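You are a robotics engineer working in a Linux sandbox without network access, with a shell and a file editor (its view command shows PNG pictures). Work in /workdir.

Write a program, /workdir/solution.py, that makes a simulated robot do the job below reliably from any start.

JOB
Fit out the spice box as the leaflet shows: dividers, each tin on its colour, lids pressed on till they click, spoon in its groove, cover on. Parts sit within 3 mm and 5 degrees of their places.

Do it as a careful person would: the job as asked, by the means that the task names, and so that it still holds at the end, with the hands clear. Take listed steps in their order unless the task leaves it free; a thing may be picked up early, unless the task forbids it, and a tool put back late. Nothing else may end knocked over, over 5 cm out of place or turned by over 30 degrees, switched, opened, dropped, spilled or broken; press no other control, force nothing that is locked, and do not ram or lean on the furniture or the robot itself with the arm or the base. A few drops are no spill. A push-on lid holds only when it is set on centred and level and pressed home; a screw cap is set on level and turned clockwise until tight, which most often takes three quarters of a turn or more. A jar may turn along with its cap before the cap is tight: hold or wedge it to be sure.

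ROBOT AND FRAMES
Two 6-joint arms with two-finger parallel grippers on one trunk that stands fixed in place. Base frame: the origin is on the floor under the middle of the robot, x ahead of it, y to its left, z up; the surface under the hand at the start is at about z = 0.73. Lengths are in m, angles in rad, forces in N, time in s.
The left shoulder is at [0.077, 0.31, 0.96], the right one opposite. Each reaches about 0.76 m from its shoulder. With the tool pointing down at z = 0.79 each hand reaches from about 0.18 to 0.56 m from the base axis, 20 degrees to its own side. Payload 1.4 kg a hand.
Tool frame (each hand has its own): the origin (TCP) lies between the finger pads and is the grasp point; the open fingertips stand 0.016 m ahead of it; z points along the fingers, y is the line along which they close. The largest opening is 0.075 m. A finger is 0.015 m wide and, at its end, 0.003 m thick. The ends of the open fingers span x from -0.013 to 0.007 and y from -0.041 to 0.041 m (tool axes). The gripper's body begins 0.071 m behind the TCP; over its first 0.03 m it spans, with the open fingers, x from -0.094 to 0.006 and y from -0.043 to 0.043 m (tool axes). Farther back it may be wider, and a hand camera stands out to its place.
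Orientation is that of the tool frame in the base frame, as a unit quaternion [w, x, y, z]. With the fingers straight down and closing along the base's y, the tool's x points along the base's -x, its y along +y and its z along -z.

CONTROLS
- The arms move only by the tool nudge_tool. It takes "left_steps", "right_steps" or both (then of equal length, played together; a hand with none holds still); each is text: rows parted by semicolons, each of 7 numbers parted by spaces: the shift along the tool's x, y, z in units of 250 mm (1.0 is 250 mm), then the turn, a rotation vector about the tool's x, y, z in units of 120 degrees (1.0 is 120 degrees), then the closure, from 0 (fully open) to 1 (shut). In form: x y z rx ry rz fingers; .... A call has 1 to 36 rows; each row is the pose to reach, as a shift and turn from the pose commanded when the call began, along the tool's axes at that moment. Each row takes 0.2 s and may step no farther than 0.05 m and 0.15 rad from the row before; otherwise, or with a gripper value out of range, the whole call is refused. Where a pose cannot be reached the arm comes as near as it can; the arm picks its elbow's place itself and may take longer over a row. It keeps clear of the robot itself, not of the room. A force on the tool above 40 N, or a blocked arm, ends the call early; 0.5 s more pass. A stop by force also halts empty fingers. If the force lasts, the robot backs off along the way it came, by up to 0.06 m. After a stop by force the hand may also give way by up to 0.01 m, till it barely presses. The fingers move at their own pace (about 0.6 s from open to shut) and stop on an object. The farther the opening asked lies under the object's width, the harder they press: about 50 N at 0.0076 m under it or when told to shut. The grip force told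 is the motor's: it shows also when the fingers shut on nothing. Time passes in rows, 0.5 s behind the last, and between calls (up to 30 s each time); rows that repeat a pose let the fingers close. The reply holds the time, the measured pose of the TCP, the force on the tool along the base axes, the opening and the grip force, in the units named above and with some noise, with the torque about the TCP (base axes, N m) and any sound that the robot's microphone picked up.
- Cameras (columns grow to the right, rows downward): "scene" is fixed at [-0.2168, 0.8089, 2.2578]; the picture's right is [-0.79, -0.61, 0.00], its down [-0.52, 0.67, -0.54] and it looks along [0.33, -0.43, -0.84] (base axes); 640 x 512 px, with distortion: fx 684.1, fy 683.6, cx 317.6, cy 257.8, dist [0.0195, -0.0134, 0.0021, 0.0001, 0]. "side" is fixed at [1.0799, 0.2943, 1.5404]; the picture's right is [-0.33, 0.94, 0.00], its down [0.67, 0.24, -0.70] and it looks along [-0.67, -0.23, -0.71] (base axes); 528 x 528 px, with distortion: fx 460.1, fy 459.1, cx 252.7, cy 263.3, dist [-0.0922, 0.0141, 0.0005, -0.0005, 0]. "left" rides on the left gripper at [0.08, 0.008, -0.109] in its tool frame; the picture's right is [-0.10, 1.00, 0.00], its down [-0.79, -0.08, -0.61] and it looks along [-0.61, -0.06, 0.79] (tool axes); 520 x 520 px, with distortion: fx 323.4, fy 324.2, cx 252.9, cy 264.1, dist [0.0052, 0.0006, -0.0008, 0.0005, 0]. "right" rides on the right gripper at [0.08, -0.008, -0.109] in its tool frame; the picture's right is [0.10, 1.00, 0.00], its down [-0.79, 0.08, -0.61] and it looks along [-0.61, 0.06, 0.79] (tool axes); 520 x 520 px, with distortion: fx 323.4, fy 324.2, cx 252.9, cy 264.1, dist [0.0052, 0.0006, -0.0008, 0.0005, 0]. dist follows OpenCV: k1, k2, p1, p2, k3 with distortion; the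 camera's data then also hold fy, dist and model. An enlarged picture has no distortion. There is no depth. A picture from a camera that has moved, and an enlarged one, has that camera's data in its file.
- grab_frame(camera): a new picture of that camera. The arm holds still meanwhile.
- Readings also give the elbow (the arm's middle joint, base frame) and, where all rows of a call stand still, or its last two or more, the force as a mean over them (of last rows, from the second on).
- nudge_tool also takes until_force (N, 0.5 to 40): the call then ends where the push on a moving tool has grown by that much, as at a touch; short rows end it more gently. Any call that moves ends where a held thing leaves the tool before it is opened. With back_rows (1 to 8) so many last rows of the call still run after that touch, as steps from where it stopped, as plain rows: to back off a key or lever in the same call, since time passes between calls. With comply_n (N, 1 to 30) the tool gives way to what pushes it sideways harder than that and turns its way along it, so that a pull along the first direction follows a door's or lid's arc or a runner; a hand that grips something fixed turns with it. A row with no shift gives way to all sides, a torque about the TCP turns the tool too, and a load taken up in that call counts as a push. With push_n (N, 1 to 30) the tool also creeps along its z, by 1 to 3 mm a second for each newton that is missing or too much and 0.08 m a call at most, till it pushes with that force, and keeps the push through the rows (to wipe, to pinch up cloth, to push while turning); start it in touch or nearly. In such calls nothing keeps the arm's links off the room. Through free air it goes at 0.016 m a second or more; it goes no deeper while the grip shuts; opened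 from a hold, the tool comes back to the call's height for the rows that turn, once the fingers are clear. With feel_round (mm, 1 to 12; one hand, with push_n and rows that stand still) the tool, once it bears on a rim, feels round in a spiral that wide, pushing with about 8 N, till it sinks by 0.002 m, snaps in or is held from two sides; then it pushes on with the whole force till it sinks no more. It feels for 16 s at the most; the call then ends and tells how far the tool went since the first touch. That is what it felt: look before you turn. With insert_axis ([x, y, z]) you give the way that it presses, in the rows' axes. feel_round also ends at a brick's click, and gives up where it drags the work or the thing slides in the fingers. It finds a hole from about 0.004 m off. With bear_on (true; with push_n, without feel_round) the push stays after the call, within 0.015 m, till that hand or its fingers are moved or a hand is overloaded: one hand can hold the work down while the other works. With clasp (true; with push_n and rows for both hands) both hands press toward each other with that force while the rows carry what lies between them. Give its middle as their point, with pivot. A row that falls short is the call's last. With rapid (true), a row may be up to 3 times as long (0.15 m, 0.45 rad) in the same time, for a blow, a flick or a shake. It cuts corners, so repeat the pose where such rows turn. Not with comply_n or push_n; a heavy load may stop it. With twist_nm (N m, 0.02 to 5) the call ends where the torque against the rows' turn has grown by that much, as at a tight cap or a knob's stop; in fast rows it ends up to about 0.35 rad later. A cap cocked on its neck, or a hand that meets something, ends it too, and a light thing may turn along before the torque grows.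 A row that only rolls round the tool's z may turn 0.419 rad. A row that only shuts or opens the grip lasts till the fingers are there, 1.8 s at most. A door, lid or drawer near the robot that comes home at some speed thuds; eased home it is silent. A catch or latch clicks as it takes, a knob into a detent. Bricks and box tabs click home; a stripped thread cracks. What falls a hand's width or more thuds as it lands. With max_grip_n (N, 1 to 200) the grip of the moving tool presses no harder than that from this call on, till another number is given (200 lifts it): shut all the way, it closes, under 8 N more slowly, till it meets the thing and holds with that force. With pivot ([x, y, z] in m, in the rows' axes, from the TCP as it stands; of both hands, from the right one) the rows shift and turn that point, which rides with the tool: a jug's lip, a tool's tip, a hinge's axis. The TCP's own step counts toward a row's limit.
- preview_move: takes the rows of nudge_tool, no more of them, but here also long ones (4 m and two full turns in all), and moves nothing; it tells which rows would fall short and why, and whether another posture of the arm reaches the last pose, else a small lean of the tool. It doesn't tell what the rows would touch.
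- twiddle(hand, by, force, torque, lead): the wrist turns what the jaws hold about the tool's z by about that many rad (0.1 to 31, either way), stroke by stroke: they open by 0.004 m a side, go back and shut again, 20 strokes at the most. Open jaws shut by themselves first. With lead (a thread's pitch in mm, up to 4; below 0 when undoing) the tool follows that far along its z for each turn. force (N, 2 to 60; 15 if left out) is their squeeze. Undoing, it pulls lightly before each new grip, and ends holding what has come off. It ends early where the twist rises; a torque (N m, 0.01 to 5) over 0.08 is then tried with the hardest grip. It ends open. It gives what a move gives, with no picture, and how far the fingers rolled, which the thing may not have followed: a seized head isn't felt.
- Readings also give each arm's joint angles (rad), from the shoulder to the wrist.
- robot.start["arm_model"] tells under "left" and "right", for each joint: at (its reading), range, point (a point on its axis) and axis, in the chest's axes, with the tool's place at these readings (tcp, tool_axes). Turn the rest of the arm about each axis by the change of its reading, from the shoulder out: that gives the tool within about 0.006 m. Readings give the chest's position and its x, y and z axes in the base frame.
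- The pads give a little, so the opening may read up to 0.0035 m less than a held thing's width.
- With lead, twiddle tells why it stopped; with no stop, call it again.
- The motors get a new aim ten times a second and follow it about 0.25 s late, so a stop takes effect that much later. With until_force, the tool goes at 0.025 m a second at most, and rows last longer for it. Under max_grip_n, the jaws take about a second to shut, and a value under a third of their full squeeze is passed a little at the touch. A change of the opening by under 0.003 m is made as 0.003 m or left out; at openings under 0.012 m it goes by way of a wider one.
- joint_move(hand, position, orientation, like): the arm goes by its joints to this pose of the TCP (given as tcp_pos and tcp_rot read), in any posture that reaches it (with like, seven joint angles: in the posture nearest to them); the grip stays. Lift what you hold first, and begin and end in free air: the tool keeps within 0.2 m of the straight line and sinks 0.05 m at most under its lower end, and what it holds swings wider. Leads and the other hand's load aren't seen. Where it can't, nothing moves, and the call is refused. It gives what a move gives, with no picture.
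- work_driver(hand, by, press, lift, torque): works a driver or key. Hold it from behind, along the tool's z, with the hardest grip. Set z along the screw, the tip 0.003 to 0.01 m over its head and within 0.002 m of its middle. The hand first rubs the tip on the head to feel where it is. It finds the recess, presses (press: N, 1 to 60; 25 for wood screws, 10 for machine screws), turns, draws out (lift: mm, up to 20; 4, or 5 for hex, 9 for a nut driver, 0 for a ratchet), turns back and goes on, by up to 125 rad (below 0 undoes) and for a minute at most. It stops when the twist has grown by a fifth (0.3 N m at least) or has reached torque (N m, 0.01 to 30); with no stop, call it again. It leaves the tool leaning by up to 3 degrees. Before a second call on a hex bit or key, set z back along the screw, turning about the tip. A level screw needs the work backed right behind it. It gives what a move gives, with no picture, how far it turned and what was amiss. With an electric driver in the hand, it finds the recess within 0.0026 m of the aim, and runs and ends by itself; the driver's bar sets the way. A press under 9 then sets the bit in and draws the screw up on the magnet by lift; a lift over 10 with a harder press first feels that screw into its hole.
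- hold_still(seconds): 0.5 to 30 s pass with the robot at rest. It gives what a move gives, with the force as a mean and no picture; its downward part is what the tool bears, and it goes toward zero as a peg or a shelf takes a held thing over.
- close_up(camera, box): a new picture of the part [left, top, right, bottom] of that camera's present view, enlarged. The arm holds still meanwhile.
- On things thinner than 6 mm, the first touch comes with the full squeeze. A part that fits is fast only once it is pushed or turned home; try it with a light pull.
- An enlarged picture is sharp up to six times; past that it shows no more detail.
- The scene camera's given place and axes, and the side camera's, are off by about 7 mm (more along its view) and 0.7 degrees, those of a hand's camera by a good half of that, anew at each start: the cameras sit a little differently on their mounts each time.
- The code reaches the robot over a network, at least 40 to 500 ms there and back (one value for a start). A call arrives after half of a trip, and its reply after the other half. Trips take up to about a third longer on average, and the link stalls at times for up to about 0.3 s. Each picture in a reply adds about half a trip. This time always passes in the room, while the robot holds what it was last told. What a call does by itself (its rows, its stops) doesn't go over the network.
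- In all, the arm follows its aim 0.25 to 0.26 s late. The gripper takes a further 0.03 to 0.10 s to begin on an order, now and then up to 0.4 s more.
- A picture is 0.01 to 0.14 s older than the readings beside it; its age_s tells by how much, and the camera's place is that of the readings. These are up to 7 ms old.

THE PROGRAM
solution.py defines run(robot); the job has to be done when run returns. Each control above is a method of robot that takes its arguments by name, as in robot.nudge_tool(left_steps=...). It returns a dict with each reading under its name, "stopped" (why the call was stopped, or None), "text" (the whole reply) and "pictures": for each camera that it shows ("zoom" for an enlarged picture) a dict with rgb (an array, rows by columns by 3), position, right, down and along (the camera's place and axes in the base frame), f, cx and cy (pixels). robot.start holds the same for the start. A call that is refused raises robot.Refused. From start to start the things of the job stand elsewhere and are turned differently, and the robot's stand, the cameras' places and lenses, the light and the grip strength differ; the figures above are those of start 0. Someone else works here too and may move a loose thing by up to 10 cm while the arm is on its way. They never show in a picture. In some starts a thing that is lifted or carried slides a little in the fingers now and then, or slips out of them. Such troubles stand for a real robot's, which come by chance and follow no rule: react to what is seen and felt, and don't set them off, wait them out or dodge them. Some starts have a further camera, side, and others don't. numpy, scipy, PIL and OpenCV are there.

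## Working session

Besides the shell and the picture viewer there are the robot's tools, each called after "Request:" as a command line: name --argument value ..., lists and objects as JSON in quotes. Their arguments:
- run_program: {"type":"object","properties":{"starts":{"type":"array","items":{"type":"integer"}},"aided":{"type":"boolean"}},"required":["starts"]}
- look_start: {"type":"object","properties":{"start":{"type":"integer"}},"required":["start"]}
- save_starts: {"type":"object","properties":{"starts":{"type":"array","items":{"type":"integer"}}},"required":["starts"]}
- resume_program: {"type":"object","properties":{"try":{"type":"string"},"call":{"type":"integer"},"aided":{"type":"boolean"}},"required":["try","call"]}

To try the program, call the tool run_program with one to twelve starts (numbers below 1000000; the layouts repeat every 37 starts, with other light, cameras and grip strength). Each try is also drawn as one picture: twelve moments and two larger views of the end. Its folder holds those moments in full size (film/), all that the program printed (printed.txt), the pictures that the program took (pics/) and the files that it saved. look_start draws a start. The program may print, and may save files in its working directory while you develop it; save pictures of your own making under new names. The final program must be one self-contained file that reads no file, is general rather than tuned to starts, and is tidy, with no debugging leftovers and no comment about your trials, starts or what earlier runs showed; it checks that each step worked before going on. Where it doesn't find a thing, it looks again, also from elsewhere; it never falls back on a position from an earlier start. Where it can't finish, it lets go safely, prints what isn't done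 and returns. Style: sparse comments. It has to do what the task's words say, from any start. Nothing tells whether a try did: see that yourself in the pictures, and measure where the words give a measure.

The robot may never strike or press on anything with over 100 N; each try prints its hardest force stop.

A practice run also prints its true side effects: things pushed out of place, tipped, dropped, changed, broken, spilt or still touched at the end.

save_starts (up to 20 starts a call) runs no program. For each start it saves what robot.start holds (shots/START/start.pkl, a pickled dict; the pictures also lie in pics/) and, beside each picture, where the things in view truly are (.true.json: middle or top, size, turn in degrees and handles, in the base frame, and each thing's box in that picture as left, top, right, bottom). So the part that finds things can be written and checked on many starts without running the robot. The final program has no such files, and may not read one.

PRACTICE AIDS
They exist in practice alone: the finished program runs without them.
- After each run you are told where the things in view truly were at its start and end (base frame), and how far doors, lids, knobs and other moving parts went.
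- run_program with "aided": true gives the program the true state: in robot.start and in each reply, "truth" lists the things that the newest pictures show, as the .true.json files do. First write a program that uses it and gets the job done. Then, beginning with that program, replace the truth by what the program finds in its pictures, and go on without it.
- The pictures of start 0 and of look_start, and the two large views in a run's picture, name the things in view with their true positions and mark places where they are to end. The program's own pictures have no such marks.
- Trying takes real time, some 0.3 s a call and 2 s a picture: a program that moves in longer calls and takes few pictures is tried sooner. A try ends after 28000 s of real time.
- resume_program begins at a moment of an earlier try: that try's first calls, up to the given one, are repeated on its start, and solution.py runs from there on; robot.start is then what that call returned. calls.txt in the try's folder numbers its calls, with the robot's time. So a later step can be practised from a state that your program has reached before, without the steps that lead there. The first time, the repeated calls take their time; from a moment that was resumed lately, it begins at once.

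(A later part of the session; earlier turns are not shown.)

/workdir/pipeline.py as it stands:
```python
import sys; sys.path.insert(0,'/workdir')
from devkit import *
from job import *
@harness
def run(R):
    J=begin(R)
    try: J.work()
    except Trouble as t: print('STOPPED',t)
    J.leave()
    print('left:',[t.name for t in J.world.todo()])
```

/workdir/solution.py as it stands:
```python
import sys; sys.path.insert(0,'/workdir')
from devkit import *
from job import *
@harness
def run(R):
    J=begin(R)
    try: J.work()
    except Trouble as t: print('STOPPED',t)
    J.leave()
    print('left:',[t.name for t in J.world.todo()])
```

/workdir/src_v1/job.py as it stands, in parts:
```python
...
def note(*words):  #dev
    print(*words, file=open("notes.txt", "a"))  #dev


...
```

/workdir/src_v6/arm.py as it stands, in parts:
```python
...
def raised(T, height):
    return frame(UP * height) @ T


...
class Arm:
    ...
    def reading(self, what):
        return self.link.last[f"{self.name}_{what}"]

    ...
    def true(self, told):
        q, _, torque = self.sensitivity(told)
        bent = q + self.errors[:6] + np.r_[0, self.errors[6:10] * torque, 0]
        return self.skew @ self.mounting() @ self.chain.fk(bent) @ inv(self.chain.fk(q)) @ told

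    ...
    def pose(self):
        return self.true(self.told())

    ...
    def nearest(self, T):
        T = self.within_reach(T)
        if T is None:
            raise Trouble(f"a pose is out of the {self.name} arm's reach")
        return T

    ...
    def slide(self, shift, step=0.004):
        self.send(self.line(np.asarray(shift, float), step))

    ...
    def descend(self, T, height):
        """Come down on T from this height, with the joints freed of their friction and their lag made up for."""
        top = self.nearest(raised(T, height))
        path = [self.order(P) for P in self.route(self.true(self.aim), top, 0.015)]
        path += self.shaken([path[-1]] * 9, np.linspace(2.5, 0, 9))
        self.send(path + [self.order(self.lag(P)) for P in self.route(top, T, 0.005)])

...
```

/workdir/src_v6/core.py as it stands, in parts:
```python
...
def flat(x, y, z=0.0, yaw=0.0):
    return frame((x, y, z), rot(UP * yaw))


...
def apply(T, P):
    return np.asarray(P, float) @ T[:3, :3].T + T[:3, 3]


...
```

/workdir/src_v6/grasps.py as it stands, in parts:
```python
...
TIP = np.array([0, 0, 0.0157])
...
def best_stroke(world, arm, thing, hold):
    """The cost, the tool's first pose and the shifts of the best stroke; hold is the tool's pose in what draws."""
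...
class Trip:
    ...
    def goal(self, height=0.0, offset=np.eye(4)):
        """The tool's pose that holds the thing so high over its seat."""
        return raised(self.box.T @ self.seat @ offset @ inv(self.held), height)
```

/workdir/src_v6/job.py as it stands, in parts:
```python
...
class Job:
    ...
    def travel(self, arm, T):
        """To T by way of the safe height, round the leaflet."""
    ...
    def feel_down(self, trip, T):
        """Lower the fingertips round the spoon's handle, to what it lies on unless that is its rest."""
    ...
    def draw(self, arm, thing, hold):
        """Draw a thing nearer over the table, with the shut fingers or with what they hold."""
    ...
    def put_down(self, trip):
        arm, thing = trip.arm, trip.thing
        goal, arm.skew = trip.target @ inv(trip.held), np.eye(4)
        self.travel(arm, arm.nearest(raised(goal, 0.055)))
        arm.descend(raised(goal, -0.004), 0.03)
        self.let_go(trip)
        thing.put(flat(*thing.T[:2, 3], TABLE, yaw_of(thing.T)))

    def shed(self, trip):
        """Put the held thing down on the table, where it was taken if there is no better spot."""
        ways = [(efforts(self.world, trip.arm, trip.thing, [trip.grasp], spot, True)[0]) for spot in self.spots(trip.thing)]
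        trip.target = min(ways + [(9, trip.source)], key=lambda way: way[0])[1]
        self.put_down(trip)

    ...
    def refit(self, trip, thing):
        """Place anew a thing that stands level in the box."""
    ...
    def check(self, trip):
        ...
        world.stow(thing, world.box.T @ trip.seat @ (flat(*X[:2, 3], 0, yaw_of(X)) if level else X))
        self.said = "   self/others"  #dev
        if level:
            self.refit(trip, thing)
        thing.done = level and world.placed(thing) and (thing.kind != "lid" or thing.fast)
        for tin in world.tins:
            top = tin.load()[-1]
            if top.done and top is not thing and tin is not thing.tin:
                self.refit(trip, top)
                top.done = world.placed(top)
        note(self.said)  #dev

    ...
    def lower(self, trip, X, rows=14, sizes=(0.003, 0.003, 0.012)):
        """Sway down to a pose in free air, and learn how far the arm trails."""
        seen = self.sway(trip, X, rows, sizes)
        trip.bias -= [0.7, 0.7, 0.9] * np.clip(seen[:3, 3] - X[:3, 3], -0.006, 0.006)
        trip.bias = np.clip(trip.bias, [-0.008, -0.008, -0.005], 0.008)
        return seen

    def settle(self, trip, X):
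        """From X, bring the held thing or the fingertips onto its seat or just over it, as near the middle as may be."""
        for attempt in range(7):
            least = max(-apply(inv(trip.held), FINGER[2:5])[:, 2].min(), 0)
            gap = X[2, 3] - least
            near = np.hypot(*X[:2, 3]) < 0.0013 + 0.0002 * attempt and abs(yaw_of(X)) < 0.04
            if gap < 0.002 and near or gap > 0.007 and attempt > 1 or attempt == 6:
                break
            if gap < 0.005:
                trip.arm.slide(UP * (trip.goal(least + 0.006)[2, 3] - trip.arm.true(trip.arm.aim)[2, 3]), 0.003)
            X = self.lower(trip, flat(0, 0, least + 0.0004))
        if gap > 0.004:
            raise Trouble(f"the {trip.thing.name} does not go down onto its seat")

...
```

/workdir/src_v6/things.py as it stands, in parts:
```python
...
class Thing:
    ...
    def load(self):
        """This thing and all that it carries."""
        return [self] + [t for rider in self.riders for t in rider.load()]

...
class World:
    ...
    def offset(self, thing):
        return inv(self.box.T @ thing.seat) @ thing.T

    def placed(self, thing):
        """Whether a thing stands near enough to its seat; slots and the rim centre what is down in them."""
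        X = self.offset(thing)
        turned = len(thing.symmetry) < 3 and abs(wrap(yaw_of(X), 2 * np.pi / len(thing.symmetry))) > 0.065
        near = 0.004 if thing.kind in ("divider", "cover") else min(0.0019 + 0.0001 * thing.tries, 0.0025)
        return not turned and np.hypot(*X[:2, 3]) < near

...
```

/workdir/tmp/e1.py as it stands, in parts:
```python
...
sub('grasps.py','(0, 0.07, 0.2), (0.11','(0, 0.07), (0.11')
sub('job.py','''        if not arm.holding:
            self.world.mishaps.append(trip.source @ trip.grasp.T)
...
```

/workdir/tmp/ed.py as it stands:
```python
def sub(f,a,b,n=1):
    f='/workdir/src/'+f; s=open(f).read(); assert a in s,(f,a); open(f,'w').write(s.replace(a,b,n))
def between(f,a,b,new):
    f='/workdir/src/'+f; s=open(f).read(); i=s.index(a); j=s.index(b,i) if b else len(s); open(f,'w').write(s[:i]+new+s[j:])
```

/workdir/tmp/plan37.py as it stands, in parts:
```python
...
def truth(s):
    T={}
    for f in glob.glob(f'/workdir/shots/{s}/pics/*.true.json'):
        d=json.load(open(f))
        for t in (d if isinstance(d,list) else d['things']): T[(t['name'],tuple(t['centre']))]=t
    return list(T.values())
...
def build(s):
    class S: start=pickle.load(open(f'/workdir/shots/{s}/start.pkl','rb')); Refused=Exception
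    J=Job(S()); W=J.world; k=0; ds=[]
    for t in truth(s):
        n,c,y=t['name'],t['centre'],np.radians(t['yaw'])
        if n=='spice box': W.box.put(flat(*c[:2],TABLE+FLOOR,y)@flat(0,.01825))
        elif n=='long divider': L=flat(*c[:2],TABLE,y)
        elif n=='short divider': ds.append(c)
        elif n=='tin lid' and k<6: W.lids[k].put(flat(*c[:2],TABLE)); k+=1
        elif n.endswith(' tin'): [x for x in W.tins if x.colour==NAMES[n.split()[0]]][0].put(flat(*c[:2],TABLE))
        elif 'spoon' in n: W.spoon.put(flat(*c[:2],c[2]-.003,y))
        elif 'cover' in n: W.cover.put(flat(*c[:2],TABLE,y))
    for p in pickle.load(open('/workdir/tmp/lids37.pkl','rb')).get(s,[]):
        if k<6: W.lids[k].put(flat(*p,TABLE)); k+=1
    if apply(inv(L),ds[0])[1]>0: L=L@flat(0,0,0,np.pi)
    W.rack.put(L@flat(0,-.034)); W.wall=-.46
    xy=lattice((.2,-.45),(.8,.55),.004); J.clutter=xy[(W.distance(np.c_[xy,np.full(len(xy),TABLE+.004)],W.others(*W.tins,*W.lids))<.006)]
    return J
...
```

```bash
cd /workdir && awk '/spoon right rake cost 14.24/,/c 896/' runs/047_start50/notes.txt | grep -E "rake|draw|peek|find|grip|seen|SHORT" | cut -c1-190; echo; grep -B14 -A22 "TROUBLE the lid of the blue tin is not" runs/047_start50/notes.txt | sed 's/|[^|]*| F/F/' | cut -c1-190
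```

```text
spoon right rake cost 14.24 lean 46 bend 2.47 0.00 t 1307.5 call 719
 seen 0.90/339 7.4 -3.4 -0.8 -0.2 0.0 0.0 z -0.8 c 727
 seen 0.93/84 -1.5 -1.0 0.1 0.0 0.0 -0.6 z -0.8 c 729
 grip 0.0074 53.8
 draw lid of the purple tin right cost 7.11 r 0.746 [   0.4 -123.2    0. ]
 seen 0.98/92 4.9 -6.1 0.7 0.0 -0.1 -0.0 z -0.1 c 736
  peek down 0.78 lid in spoon frame [ 22.4 -15.9 -11.7] moved -1.1 1.3 -0.5 -0.0 -0.0 -0.0 c 738
  peek end 0.78 lid in spoon frame [ 20.7   3.7 -10.8] moved -8.3 -104.8 -0.1 -0.0 0.0 0.0 c 745
 find lid of the purple tin 0 2 0.83 0.61 False c 755
spoon right rake cost 7.49 lean 40 bend 1.88 0.00 t 1388.7 call 755
 seen 0.69/261 -2.3 1.7 1.7 2.2 0.3 -0.1 z 1.7 c 761
 seen 0.74/85 -0.2 -1.5 -1.1 -0.0 -0.0 -0.2 z 0.5 c 763
 grip 0.0074 53.5
 draw lid of the purple tin right cost 3.28 r 0.718 [-75.2  94.3   0. ]
 seen 0.96/88 6.3 1.4 -1.2 -0.0 -0.0 0.0 z -1.2 c 771
  peek down 0.27 lid in spoon frame [ -0.3  30.7 -12.1] moved -7.6 13.0 -0.2 -0.0 0.0 0.0 c 773
  peek end 0.31 lid in spoon frame [ 8.7 -5.2 -7.7] moved -82.9 71.9 -0.6 0.0 -0.0 -0.0 c 780
 find lid of the purple tin 0 2 0.82 0.62 False c 790
spoon right rake cost 5.69 lean 32 bend 1.72 0.00 t 1465.9 call 790
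 seen 0.69/257 -2.0 0.5 2.1 -1.1 0.4 -0.1 z 2.1 c 796
 seen 0.88/106 -0.1 0.1 -0.9 0.0 0.0 0.1 z 1.2 c 798
 grip 0.0074 54.0
 draw lid of the purple tin right cost 3.66 r 0.713 [ -48.2 -110.6    0. ]
 seen 0.99/91 4.6 -1.8 -0.8 0.0 -0.1 -0.0 z -0.8 c 806
  peek down 0.82 lid in spoon frame [  8.3 -16.6 -13.1] moved -2.2 1.0 0.1 -0.0 -0.1 -0.0 c 808
  peek end 0.58 lid in spoon frame [ 21.5  -5.9 -20.8] moved -35.3 -93.5 0.6 -0.0 0.0 0.0 c 816
 find lid of the purple tin 0 2 0.86 0.63 False c 826
spoon right rake cost 2.84 lean 32 bend 1.73 0.00 t 1544.9 call 826
 seen 0.65/239 -0.5 -0.3 3.3 -1.9 1.1 0.0 z 3.3 c 832
 seen 0.73/86 -2.4 -0.0 -0.9 0.0 -0.0 -0.2 z 2.4 c 834
 grip 0.0074 53.8
 draw lid of the purple tin right cost 1.10 r 0.679 [ -58.9 -105.3    0. ]
 seen 0.98/90 5.3 1.3 -0.1 -0.0 -0.1 -0.0 z -0.1 c 842
  peek down 0.89 lid in spoon frame [ 17.3 -17.8 -13.8] moved 5.1 1.0 -0.5 -0.0 -0.0 0.0 c 844
  peek end 0.23 lid in spoon frame [ 25.   -3.  -11.5] moved -50.6 -89.6 -0.0 -0.0 0.0 0.0 c 851
 find lid of the purple tin 0 2 0.88 0.63 False c 861
spoon right rake cost 3.03 lean 32 bend 1.75 0.00 t 1622.9 call 861
 seen 0.73/271 -2.5 -1.0 1.2 -2.2 0.2 -0.9 z 1.2 c 867
 seen 0.93/110 0.5 0.3 -0.6 0.0 0.0 0.1 z 0.6 c 869
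 grip 0.0074 54.2
 draw lid of the purple tin right cost 0.44 r 0.682 [-91.6 -78.5   0. ]
 seen 0.98/92 3.0 -1.4 0.4 -0.0 -0.1 -0.0 z 0.4 c 876
  peek down 0.90 lid in spoon frame [  3.6 -13.7 -11.8] moved -5.0 6.9 0.1 -0.0 -0.0 -0.0 c 878
  peek end 0.40 lid in spoon frame [  0.7  -6.  -16. ] moved -95.7 -65.7 -1.0 0.0 -0.0 -0.0 c 886
 find lid of the purple tin 0 2 0.86 0.63 False c 896

  obs 0.9 2.0 0.3 0.4 0.4 0.0 | 0.91/121 0.1 -0.0 2.1 -0.3 -0.1 -0.1 F 0.7 c 513
  obs 1.0 1.9 0.3 0.5 0.4 0.0 | 0.95/125 0.1 -0.0 2.1 -0.3 -0.1 -0.1 F 0.7 c 515
  obs -0.1 1.6 0.4 0.4 0.0 0.3 | 0.92/122 0.0 0.1 2.2 -0.2 -0.1 -0.1 F 0.6 c 519
  obs -0.9 -0.5 1.0 -0.2 0.3 0.1 | 0.92/121 -0.1 -0.0 2.3 -0.2 0.1 -0.1 F 0.9 c 523
  rests -0.5 -0.9 0.3 0.6 -0.1 -0.1 | 0.85/163 | 0.67/471 -0.1 0.3 0.2 0.1 -0.0 -0.0 0.79/488 0.4 -0.2 1.3 -0.0 -0.0 0.0 c 527
   self/others 0.79/152:0.8,0.7 0.71/127:0.8,-1.4 0.89/170:-0.3,-1.5 0.69/104:0.0,0.1 0.70/106:0.2,-0.5 0.85/187:-1.2,-0.6
lid of the blue tin right relay cost 0.55 lean 30 bend 0.89 1.61 t 973.9 call 528
 seen 1.00/97 3.2 -1.1 -0.5 -0.0 -0.0 0.0 z -1.1 c 531
 seen 0.92/73 -1.5 2.5 0.5 0.0 -0.1 0.0 z -0.6 c 533
 down 0.2 [-3.3, -1.1, 3.7]
 trim 6 -1.5 0.3 -0.4 -0.2
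 grip 0.0133 53.7
lid of the blue tin left final cost 0.09 lean 0 bend 1.66 1.21 t 1012.5 call 545
 seen 0.05/5 8.9 -12.8 0.0 0.0 -0.0 -0.0 z 0.0 c 548
TROUBLE the lid of the blue tin is not where it was c 548
   guess 0.70 0.64 gap 8 [378.3  26.    0.1] tilt 1 1.00/100 1.00/100
   guess 0.70 0.04 gap 8 [303.   78.5  -0.2] tilt 1 0.01/1 0.12/12
   guess 0.70 0.00 gap 18 [305.6  84.4  10.5] tilt 2 0.01/1 0.13/13
   guess 1.00 0.91 gap 8 [378.3  26.    0.1] tilt 1 1.00/101 1.00/100
   guess 0.94 0.85 gap 8 [378.3  25.9   0.1] tilt 1 1.00/100 1.00/101
   guess 0.92 0.83 gap 8 [378.3  25.9   0. ] tilt 1 1.00/100 1.00/100
   guess 0.86 0.78 gap 7 [377.4  26.9   0.5] tilt 4 1.00/101 1.00/100
 find lid of the blue tin 0 2 0.97 0.91 False c 553
lid of the blue tin left final cost 0.10 lean 0 bend 1.14 1.21 t 1031.8 call 553
 seen 1.00/100 -2.6 1.0 -2.4 -0.0 -0.0 0.0 z -2.4 c 555
 seen 0.98/81 -0.5 0.1 0.4 -0.0 0.0 0.0 z -2.0 c 557
 down 0.3 [-0.1, -0.2, 2.8]
 trim 1 -1.1 0.2 -0.1 0.0
 grip 0.0133 54.4
  obs -3.2 -1.1 43.1 0.6 0.9 0.9 | 0.85/119 -2.6 -0.1 1.6 0.1 0.7 0.0 F 1.9 c 564
   tin 0.85/131:0.0,-0.4
  obs 0.5 -1.1 11.6 0.2 -4.3 0.2 | 0.87/123 -2.6 -0.2 1.7 0.2 0.5 0.0 F 1.0 c 568
  obs -3.4 -0.6 2.7 -0.3 -4.2 0.2 | 0.88/125 -2.6 -0.1 1.7 0.1 0.1 0.0 F 3.3 c 571
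  obs 0.9 1.7 1.4 -0.1 -0.2 0.3 | 0.92/130 -2.6 -0.1 1.6 0.1 0.3 0.0 F 5.8 c 574
  push 10 [-3.6, 1.2, 12.7] 
  push 17 [-1.4, 0.3, 20.4] snap
  obs 1.1 2.1 0.6 0.2 0.1 0.2 | 0.86/120 -2.7 -0.0 1.7 0.2 0.6 0.0 F 0.2 c 579
```

```bash
cd /workdir && python3 - <<'EOF'
s=open('tmp/e1.py').read()
i=s.index("sub('job.py','''        if not arm.holding:")
s=s[:i]+'''sub('job.py',"""        self.travel(arm, arm.nearest(raised(goal, 0.055)))
        arm.descend(raised(goal, -0.004), 0.03)
""","""        try:
            self.travel(arm, arm.nearest(raised(goal, 0.055)))
            arm.descend(raised(goal, -0.004), 0.03)
        except Trouble:
            self.world.mishaps += [goal] * 3
            raise
""")
sub('job.py',"""        if not trip.final:
            return self.put_down(trip)
""","""        if not trip.final:
            return self.shed(trip) if trip.faults else self.put_down(trip)
""")
sub('job.py',"""        self.draw(trip.arm, lid, inv(trip.held))
""","""        fits = np.isfinite(best_stroke(self.world, trip.arm, lid, inv(trip.held))[0])
        self.draw(trip.arm, lid, inv(trip.held) if fits else trip.grasp.T)
""")
between('job.py','    def feel_down(','    def draw(',"""    def feel_down(self, trip, T):
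        \\"\\"\\"Lower the fingertips round the spoon's handle, till they meet what it lies on.\\"\\"\\"
        arm = trip.arm
        for _ in range(12):
            over = (arm.pose() - T)[2, 3]
            touch = arm.reading("wrist_force")[2] > (9 if over > 0.001 else 5.5)
            note("  feel %.1f" % (over * 1e3), arm.reading("wrist_force"))  #dev
            if touch or over < (-0.01 if trip.thing.faults else -0.006):
                break
            arm.slide(-UP * 0.0018, 0.002)
        if over < 0.005 and (trip.inside or apply(trip.source, inv(trip.source)[:3, :3] @ (apply(T, TIP) - trip.source[:3, 3]) * [1, 0, 0])[2] < TABLE + 0.005):
            trip.source = raised(trip.source, over)

""")
'''
open('tmp/e1.py','w').write(s)
EOF
grep -h -B3 -A12 "^spoon .* \(final\|relay\|inside\)" runs/047_start{44,46,52}/notes.txt | grep -E "^spoon|seen|feel|grip|down|one|trim" | cut -c1-150 | head -90
```

```text
spoon left final cost 0.26 lean 0 bend 2.24 1.47 t 1313.7 call 681
 one 0.93/107 1.4 2.4 -6.5 1.0 0.1 0.2
 seen 0.85/312 0.7 2.2 -3.7 -0.9 4.2 0.3 z 6.8 c 688
 seen 0.60/71 0.1 0.5 0.3 -0.0 -0.0 -0.4 z 7.1 c 690
 down 3.2 [0.3, 0.9, 2.5]
 trim 0 -0.3 0.2 -3.2 -0.4
  feel 3.2 [0.3, 0.9, 2.5]
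  feel 1.1 [0.9, -0.6, 2.0]
  feel -1.2 [-0.2, 0.3, 2.3]
 grip 0.005 50.0
spoon left final cost 0.25 lean 0 bend 2.09 1.41 t 1305.3 call 672
 one 0.81/94 3.8 3.5 -1.8 0.3 -0.7 -0.1
 seen 0.69/254 4.4 2.6 -3.0 -4.8 -0.4 -0.2 z -1.2 c 678
 seen 0.73/85 0.3 0.3 0.3 0.0 -0.0 0.1 z -0.9 c 680
 down 2.9 [0.3, -0.6, 1.9]
 trim 0 -0.8 -0.3 -2.9 -0.1
  feel 2.9 [0.3, -0.6, 1.9]
  feel 1.5 [-0.9, 0.2, 6.4]
  feel 1.2 [0.1, 0.7, 10.1]
 grip 0.0049 56.9
spoon left final cost 0.27 lean 0 bend 2.30 1.36 t 1699.5 call 754
 one 0.94/119 9.7 -3.5 -2.1 -0.0 -2.0 0.8
 seen 0.74/279 9.2 -3.1 -1.4 0.5 -1.3 0.5 z 0.9 c 760
 seen 0.67/78 1.2 -0.9 -0.5 -0.0 -0.0 0.2 z 0.4 c 762
 down 4.5 [0.4, -0.9, 1.7]
 trim 0 0.6 -0.1 -4.5 0.0
  feel 4.5 [0.4, -0.9, 1.7]
  feel 2.0 [-0.9, -0.6, 1.6]
  feel 0.5 [-1.1, -0.4, 2.3]
  feel -0.7 [-0.5, 3.0, 7.8]
 grip 0.0048 58.1
```

```bash
cd /workdir && python3 - <<'EOF'
s=open('tmp/e1.py').read()
s=s.replace('if touch or over < (-0.01 if trip.thing.faults else -0.006):','if touch or over < (-0.009 if trip.thing.faults else -0.004):')
i=s.index("        if over < 0.005 and (trip.inside or apply(trip.source"); j=s.index("\n",i)
s=s[:i]+"        if over < 0.005 and (trip.inside or (apply(T, TIP) - apply(trip.grasp.T, TIP))[2] < TABLE + 0.005):"+s[j:]
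open('tmp/e1.py','w').write(s)
EOF
./py tmp/e1.py && diff -r src src_v6 | grep -v pycache | head -90; grep -h -E "self/others" runs/047_start44/notes.txt | cut -c1-160 | tail -14; cat tmp/acc.py
```

```text
diff -r src/arm.py src_v6/arm.py
113,114c113,114
<         """The gap that the motors reckon between these points of the hand, on its way down, and the robot itself."""
<         if T[0, 3] > 0.39:
---
>         """The gap that the motors reckon between these points of the hand and the robot's plate or shoulder."""
>         if T[0, 3] > 0.32:
118,119c118
<         plate = np.maximum((P - PLATE[1]).max(1), (PLATE[0] - P)[:, 1])
<         return float(np.minimum(plate, shoulder).min())
---
>         return float(np.minimum(np.maximum(PLATE[0] - P, P - PLATE[1]).max(1), shoulder).min())
diff -r src/grasps.py src_v6/grasps.py
29c29
< RAKES = [pinch(-0.049, 0, 0, lean, 0.006, 0.02, 1.1) for lean in (0.7, 0.8)]
---
> RAKES = [pinch(-0.049, 0, 0, lean, 0.006, 0.02, 1.1) for lean in (0.35, 0.55, 0.7, 0.8)]
73c73
<     ways = (1, -1), (0, 0.15, -0.15, 0.35, -0.35, 0.55, -0.55), (0, 0.07), (0.11, 0.085, 0.06)
---
>     ways = (1, -1), (0, 0.15, -0.15, 0.35, -0.35, 0.55, -0.55), (0, 0.07, 0.2), (0.11, 0.085, 0.06)
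154c154
<             if gap > 0.001 and berth > (0.006 if placing else -0.005):
---
>             if gap > 0.001 and berth > -0.005:
diff -r src/job.py src_v6/job.py
365,367c365,367
<         """Lower the fingertips round the spoon's handle, till they meet what it lies on."""
<         arm = trip.arm
<         for _ in range(12):
---
>         """Lower the fingertips round the spoon's handle, to what it lies on unless that is its rest."""
>         arm, lying = trip.arm, trip.inside or apply(T, TIP)[2] < TABLE + 0.0055
>         for _ in range(10):
371c371
<             if touch or over < (-0.009 if trip.thing.faults else -0.004):
---
>             if touch or over < (-0.006 if lying else -0.001):
374c374
<         if over < 0.005 and (trip.inside or (apply(T, TIP) - apply(trip.grasp.T, TIP))[2] < TABLE + 0.005):
---
>         if lying and over < 0.005:
417,418c417
<         fits = np.isfinite(best_stroke(self.world, trip.arm, lid, inv(trip.held))[0])
<         self.draw(trip.arm, lid, inv(trip.held) if fits else trip.grasp.T)
---
>         self.draw(trip.arm, lid, inv(trip.held))
449,454c448,449
<         try:
<             self.travel(arm, arm.nearest(raised(goal, 0.055)))
<             arm.descend(raised(goal, -0.004), 0.03)
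<         except Trouble:
<             self.world.mishaps += [goal] * 3
<             raise
---
>         self.travel(arm, arm.nearest(raised(goal, 0.055)))
>         arm.descend(raised(goal, -0.004), 0.03)
789c784
<             return self.shed(trip) if trip.faults else self.put_down(trip)
---
>             return self.put_down(trip)
   self/others 0.87/193:-0.1,-1.3 0.85/120:-0.8,-0.7 0.75/165:2.1,0.8
   self/others 0.90/183:-0.2,-0.9 0.93/171:-0.8,-0.7 0.78/129:-0.6,-1.1
   self/others 0.83/174:-0.4,-0.6 0.85/160:-0.8,-0.7 0.73/162:-0.2,-0.8 0.73/153:-0.3,-1.0
   self/others 0.91/188:1.1,0.4 0.94/148:-0.9,-0.7 0.83/184:-0.1,-0.9 0.82/61:-0.2,-1.3 0.96/208:-0.8,-0.6
   self/others 0.89/181:-0.8,-1.2 0.84/174:-0.8,-0.7 0.87/191:-0.1,-0.9 0.82/151:-0.6,-1.1 0.93/106:-0.8,-0.5 0.96/165:1.1,0.4
   self/others 0.88/164:-1.7,-0.6 0.82/167:-0.2,-0.4 0.82/183:0.3,-0.7 0.86/152:-0.1,-1.1 0.94/192:1.5,0.5 0.91/203:-0.2,-1.1
   self/others 0.67/126:-4.2,-1.1 0.93/207:-0.7,-0.7 0.85/128:-0.0,-0.8 0.79/148:-0.6,-1.4 0.80/146:-1.8,-0.5 0.92/200:1.1,0.4
   self/others 0.76/144:-0.3,0.9 0.96/107:-0.8,-0.6 0.88/153:0.1,-1.0 0.80/146:-0.6,-1.3 0.83/158:-1.9,-0.6 0.92/167:1.1,0.4
   self/others 0.77/149:0.4,0.4 0.91/184:-0.4,-1.2 0.81/159:0.3,-1.2 0.79/164:-0.1,-1.6 0.85/128:-1.4,-0.8 0.89/149:0.0,0.5
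   self/others 0.93/179:-1.3,-0.3 0.82/165:0.2,-1.3 0.79/171:-0.1,-1.6 0.83/159:-2.1,-1.0 0.82/153:-0.2,-0.1 0.83/154:0.0,0.4
   self/others 0.81/158:-0.2,-0.3 0.80/129:-1.5,-0.4 0.82/143:0.0,-1.2 0.82/28:-0.1,-1.6 0.73/110:0.2,0.3 0.73/53:0.2,0.3
   self/others 0.79/151:-0.3,0.3 0.86/159:-1.5,-0.3 0.91/196:0.1,-1.2 0.71/74:-0.7,-0.5 0.83/137:0.1,0.1 0.70/116:-0.3,0.4
   self/others 0.88/164:-0.3,-0.4 0.82/130:-1.2,-0.5 0.89/154:-0.3,0.1 0.96/119:-0.2,-0.4 0.70/136:0.0,0.1 0.85/158:-0.1,0.5
   self/others 0.86/204:-0.7,1.5 0.92/173:-1.5,-0.3 0.87/140:-0.1,-0.3 0.43/45:-0.3,0.1 0.79/127:-0.4,-0.4 0.79/154:0.2,0.1 0.42/46:-0.1,0.5
import sys; sys.path.insert(0,'/workdir')
from devkit import *; from job import *
NAMES=dict(cinnamon='red',ginger='yellow',cardamom='green',fennel='blue',pepper='black',cloves='purple')
def recs(d):
    f=open(d+'/rec.pkl','rb'); out=[]
    while True:
        try: out.append(pickle.load(f))
        except EOFError: return out
def boxof(tr):
    b=[t for t in tr if t['name']=='spice box']
    return None if not b else flat(*b[0]['centre'][:2],TABLE+FLOOR,np.radians(b[0]['yaw']))@flat(0,.01825)
def true_off(tr,B,kind,xy):
    c=[apply(inv(B),t['centre']) for t in tr if (t['name']=='tin lid' if kind=='lid' else t['name'].endswith(' tin') if kind=='tin' else kind in t['name'])]
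    c=[p for p in c if np.hypot(*(p[:2]-xy))<.02]
    return (c[0]-np.r_[xy,{'lid':.047,'tin':.021,'spoon':.023,'divider':.013}[kind]])*1e3 if c else None
if __name__=='__main__':
  for d in sorted(glob.glob(f'/workdir/runs/{sys.argv[1]}*')):
    L=pickle.load(open(d+'/log.pkl','rb')); R=recs(d); print('==',d[-8:]); last=None; E=[]
    for r in R:
        tag,c,name,arm,seat,X,BT,sup,views,riders=r
        kind='lid' if 'lid' in name else name.split()[-1]
        tr=L[c][2].get('truth'); B=boxof(tr)
        if B is None: continue
        est=(seat@X)[:3,3]-seat[:3,3]; t=true_off(tr,B,kind,seat[:2,3])
        if tag=='rests' and kind!='divider' and t is not None:
            eye=[unit(apply(inv(BT),v[0][:3,3])) for v in views]
            f=lambda v:'%5.1f %5.1f %4.1f'%tuple(v)
            print('%-10s c%4d %s'%((kind[0]+' '+name.replace('lid of the ',''))[:10],c,arm[0]),'obs',f(last[0]),'true',f(last[1]) if last[1] is not None else '','| rests',f(est*1e3),'true',f(t),'| err %5.1f %5.1f'%tuple(est[:2]*1e3-t[:2]),'%.2f'%sup)
        last=est*1e3,t
    print('eyes',np.round(eye,1).tolist())
```

```bash
cd /workdir && cat > tmp/e2.py <<'EOF'
import sys; sys.path.insert(0,'/workdir/tmp')
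from ed import *
sub('job.py','''            if gap < 0.005:
                trip.arm.slide(UP * (trip.goal(least + 0.006)[2, 3] - trip.arm.true(trip.arm.aim)[2, 3]), 0.003)
            X = self.lower(trip, flat(0, 0, least + 0.0004))
''','''            sliding = trip.thing.fast and attempt < 2
            if gap < 0.005 and not sliding:
                trip.arm.slide(UP * (trip.goal(least + 0.006)[2, 3] - trip.arm.true(trip.arm.aim)[2, 3]), 0.003)
            X = self.lower(trip, flat(0, 0, least + (0.001 if sliding else 0.0004)))
''')
sub('job.py','''                self.refit(trip, top)
                top.done = world.placed(top)
''','''                self.refit(trip, top)
                top.done = np.hypot(*world.offset(top)[:2, 3]) < 0.0024
''')
EOF
./py tmp/e2.py; (./py tmp/plan37.py 0 1 2 3 4 5 6 7 8 9 10 11 12 13 14 15 16 17 > tmp/p1.txt 2>&1 &  ./py tmp/plan37.py 19 20 21 22 23 24 25 26 27 28 29 30 31 32 33 34 35 36 > tmp/p2.txt 2>&1; wait); cat tmp/p1.txt tmp/p2.txt | cut -c1-330
```

```text
Still running in the background as job /tmp/bash_jobs.1000/f33bafd29f47 (pid 21898).
```

```bash
cd /workdir && cat tmp/p1.txt tmp/p2.txt | cut -c1-330; ps aux | grep plan37 | head; cat py
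```

```text
0 48s 
1 56s 
2 51s 
3 46s 
4 65s lid:Rr c3.6 l50 b0.71/1.82
5 56s 
6 55s 
7 53s 
8 51s lon:Lf c11.9 l35 b1.42/0.49 | red:Lf c4.0 l35 b1.74/0.65 | blu:Rr c4.5 l50 b0.53/2.26 | lid:Lf c4.2 l40 b2.18/0.85
9 53s 
10 49s 
11 61s lon:Lf c3.6 l20 b1.63/0.64 | red:Rf c4.4 l40 b2.10/0.76 | spoon:Lr c0.1 l0 x5 | spoon:Rrake c6.0 l40 x-49 | r 0.715->0.640 bend 0.57 | spoon:Rrake c9.3 l40 x-49 | r 0.735->0.689 bend 0.43 | lid:Rr c6.1 l50 b0.43/2.01 | lid:Lf c3.7 l35 b1.74/0.67
12 80s spoon:Lr c1.0 l10 x5 | spoon:Lrake c7.0 l40 x-49 | r 0.696->0.676 bend 0.64 | lid:Lr c3.8 l50 b0.62/2.25
13 58s spoon:Lr c0.1 l0 x5 | spoon:Rrake c9.7 l46 x-49 | r 0.738->0.663 bend 0.52
14 56s 
15 55s 
16 65s 
19 48s 
20 48s 
21 59s 
22 68s lid:XXX 0.83,-0.02 | lid:XXX 0.83,-0.02
23 75s lid:XXX 0.66,0.04 | lid:Rr c3.6 l50 b0.71/1.82 | spoon:Lr c0.2 l10 x5 | spoon:Rrake c7.8 l40 x-49 | r 0.731->0.669 bend 0.42 | lid:Rr c3.6 l50 b0.70/1.78 | spoon:Rrake c6.8 l40 x-49 | r 0.689->0.663 bend 0.70
24 55s lid:XXX 0.73,0.35 | lid:XXX 0.73,0.35
25 55s lid:Rr c3.6 l50 b0.69/2.29
26 61s 
27 45s lid:Rr c3.7 l50 b0.65/1.82
28 49s 
29 53s 
30 52s 
31 59s 
32 57s lid:Rr c3.7 l50 b0.68/1.82
33 60s 
34 50s 
35 45s lid:Lf c3.6 l35 b0.51/1.50
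36 51s 
agent    22063  0.0  0.0   4320  2628 ?        S    05:00   0:00 grep plan37
#!/bin/bash
cd /workdir; PYTHONPATH=$PYTHONPATH:/workdir:/workdir/src exec python "$@"
```

```bash
cd /workdir && ls runs | grep start | tr '\n' ' ' | cut -c1-4000; echo; ./py -c "
import pickle
d=pickle.load(open('tmp/lids37.pkl','rb'))
print(d.get(22),d.get(24),d.get(12))
from tmp.plan37 import truth
for s in (22,24,12): print(s,[t['centre'] for t in truth(s) if t['name']=='tin lid'])
"; cat tmp/p1.txt | tail -1
```

```text
002_start1 004_start4 005_start4 006_start4 007_start4 008_start4 009_start4 010_start4 011_start11 011_start31 012_start0 012_start1 012_start12 012_start13 012_start18 012_start20 012_start21 012_start23 012_start3 012_start8 013_start0 013_start3 014_start0 015_start0 016_start0 017_start0 018_start0 019_start0 020_start0 020_start3 021_start0 022_start0 023_start0 024_start3 025_start0 026_start0 027_start0 028_start0 029_start0 030_start0 031_start0 032_start0 032_start12 032_start3 032_start8 033_start0 034_start0 035_start0 036_start1 036_start11 036_start12 036_start18 036_start20 036_start21 036_start6 037_start21 038_start1 038_start2 038_start4 038_start5 038_start6 038_start7 039_start11 039_start13 039_start23 040_start11 040_start13 040_start17 040_start23 041_start16 041_start17 041_start18 041_start19 041_start20 041_start21 041_start23 041_start8 042_start11 042_start13 042_start17 042_start18 042_start19 042_start20 042_start23 042_start34 042_start8 043_start11 043_start13 043_start20 043_start23 043_start27 043_start34 043_start5 043_start9 044_start13 044_start41 044_start45 044_start48 044_start55 044_start56 044_start62 044_start65 044_start69 045_start0 045_start1 045_start10 045_start12 045_start14 045_start15 045_start3 045_start6 045_start7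 046_start0 046_start1 046_start11 046_start12 046_start13 046_start14 046_start23 046_start3 046_start6 047_start42 047_start44 047_start46 047_start47 047_start50 047_start52 047_start54 047_start60 047_start76 

[array([0.56, 0.18]), array([ 0.828, -0.02 ])] [array([ 0.566 , -0.1105]), array([0.734 , 0.3455])] [array([ 0.3985, -0.022 ]), array([0.7345, 0.13  ])]
22 [[0.368, -0.147, 0.742], [0.5, -0.125, 0.742], [0.45, -0.215, 0.742], [0.499, -0.022, 0.742]]
24 [[0.434, -0.182, 0.742], [0.378, -0.095, 0.742], [0.351, -0.255, 0.742], [0.49, -0.092, 0.742]]
12 [[0.312, -0.053, 0.742], [0.43, -0.122, 0.742], [0.471, -0.237, 0.742], [0.563, -0.142, 0.742]]
16 65s 
```

```bash
cd /workdir && sleep 20; tail -2 tmp/p1.txt; ps aux | grep -c plan37; cmp solution.py pipeline.py && echo same
```

```text
16 65s 
17 50s 
1
same
```

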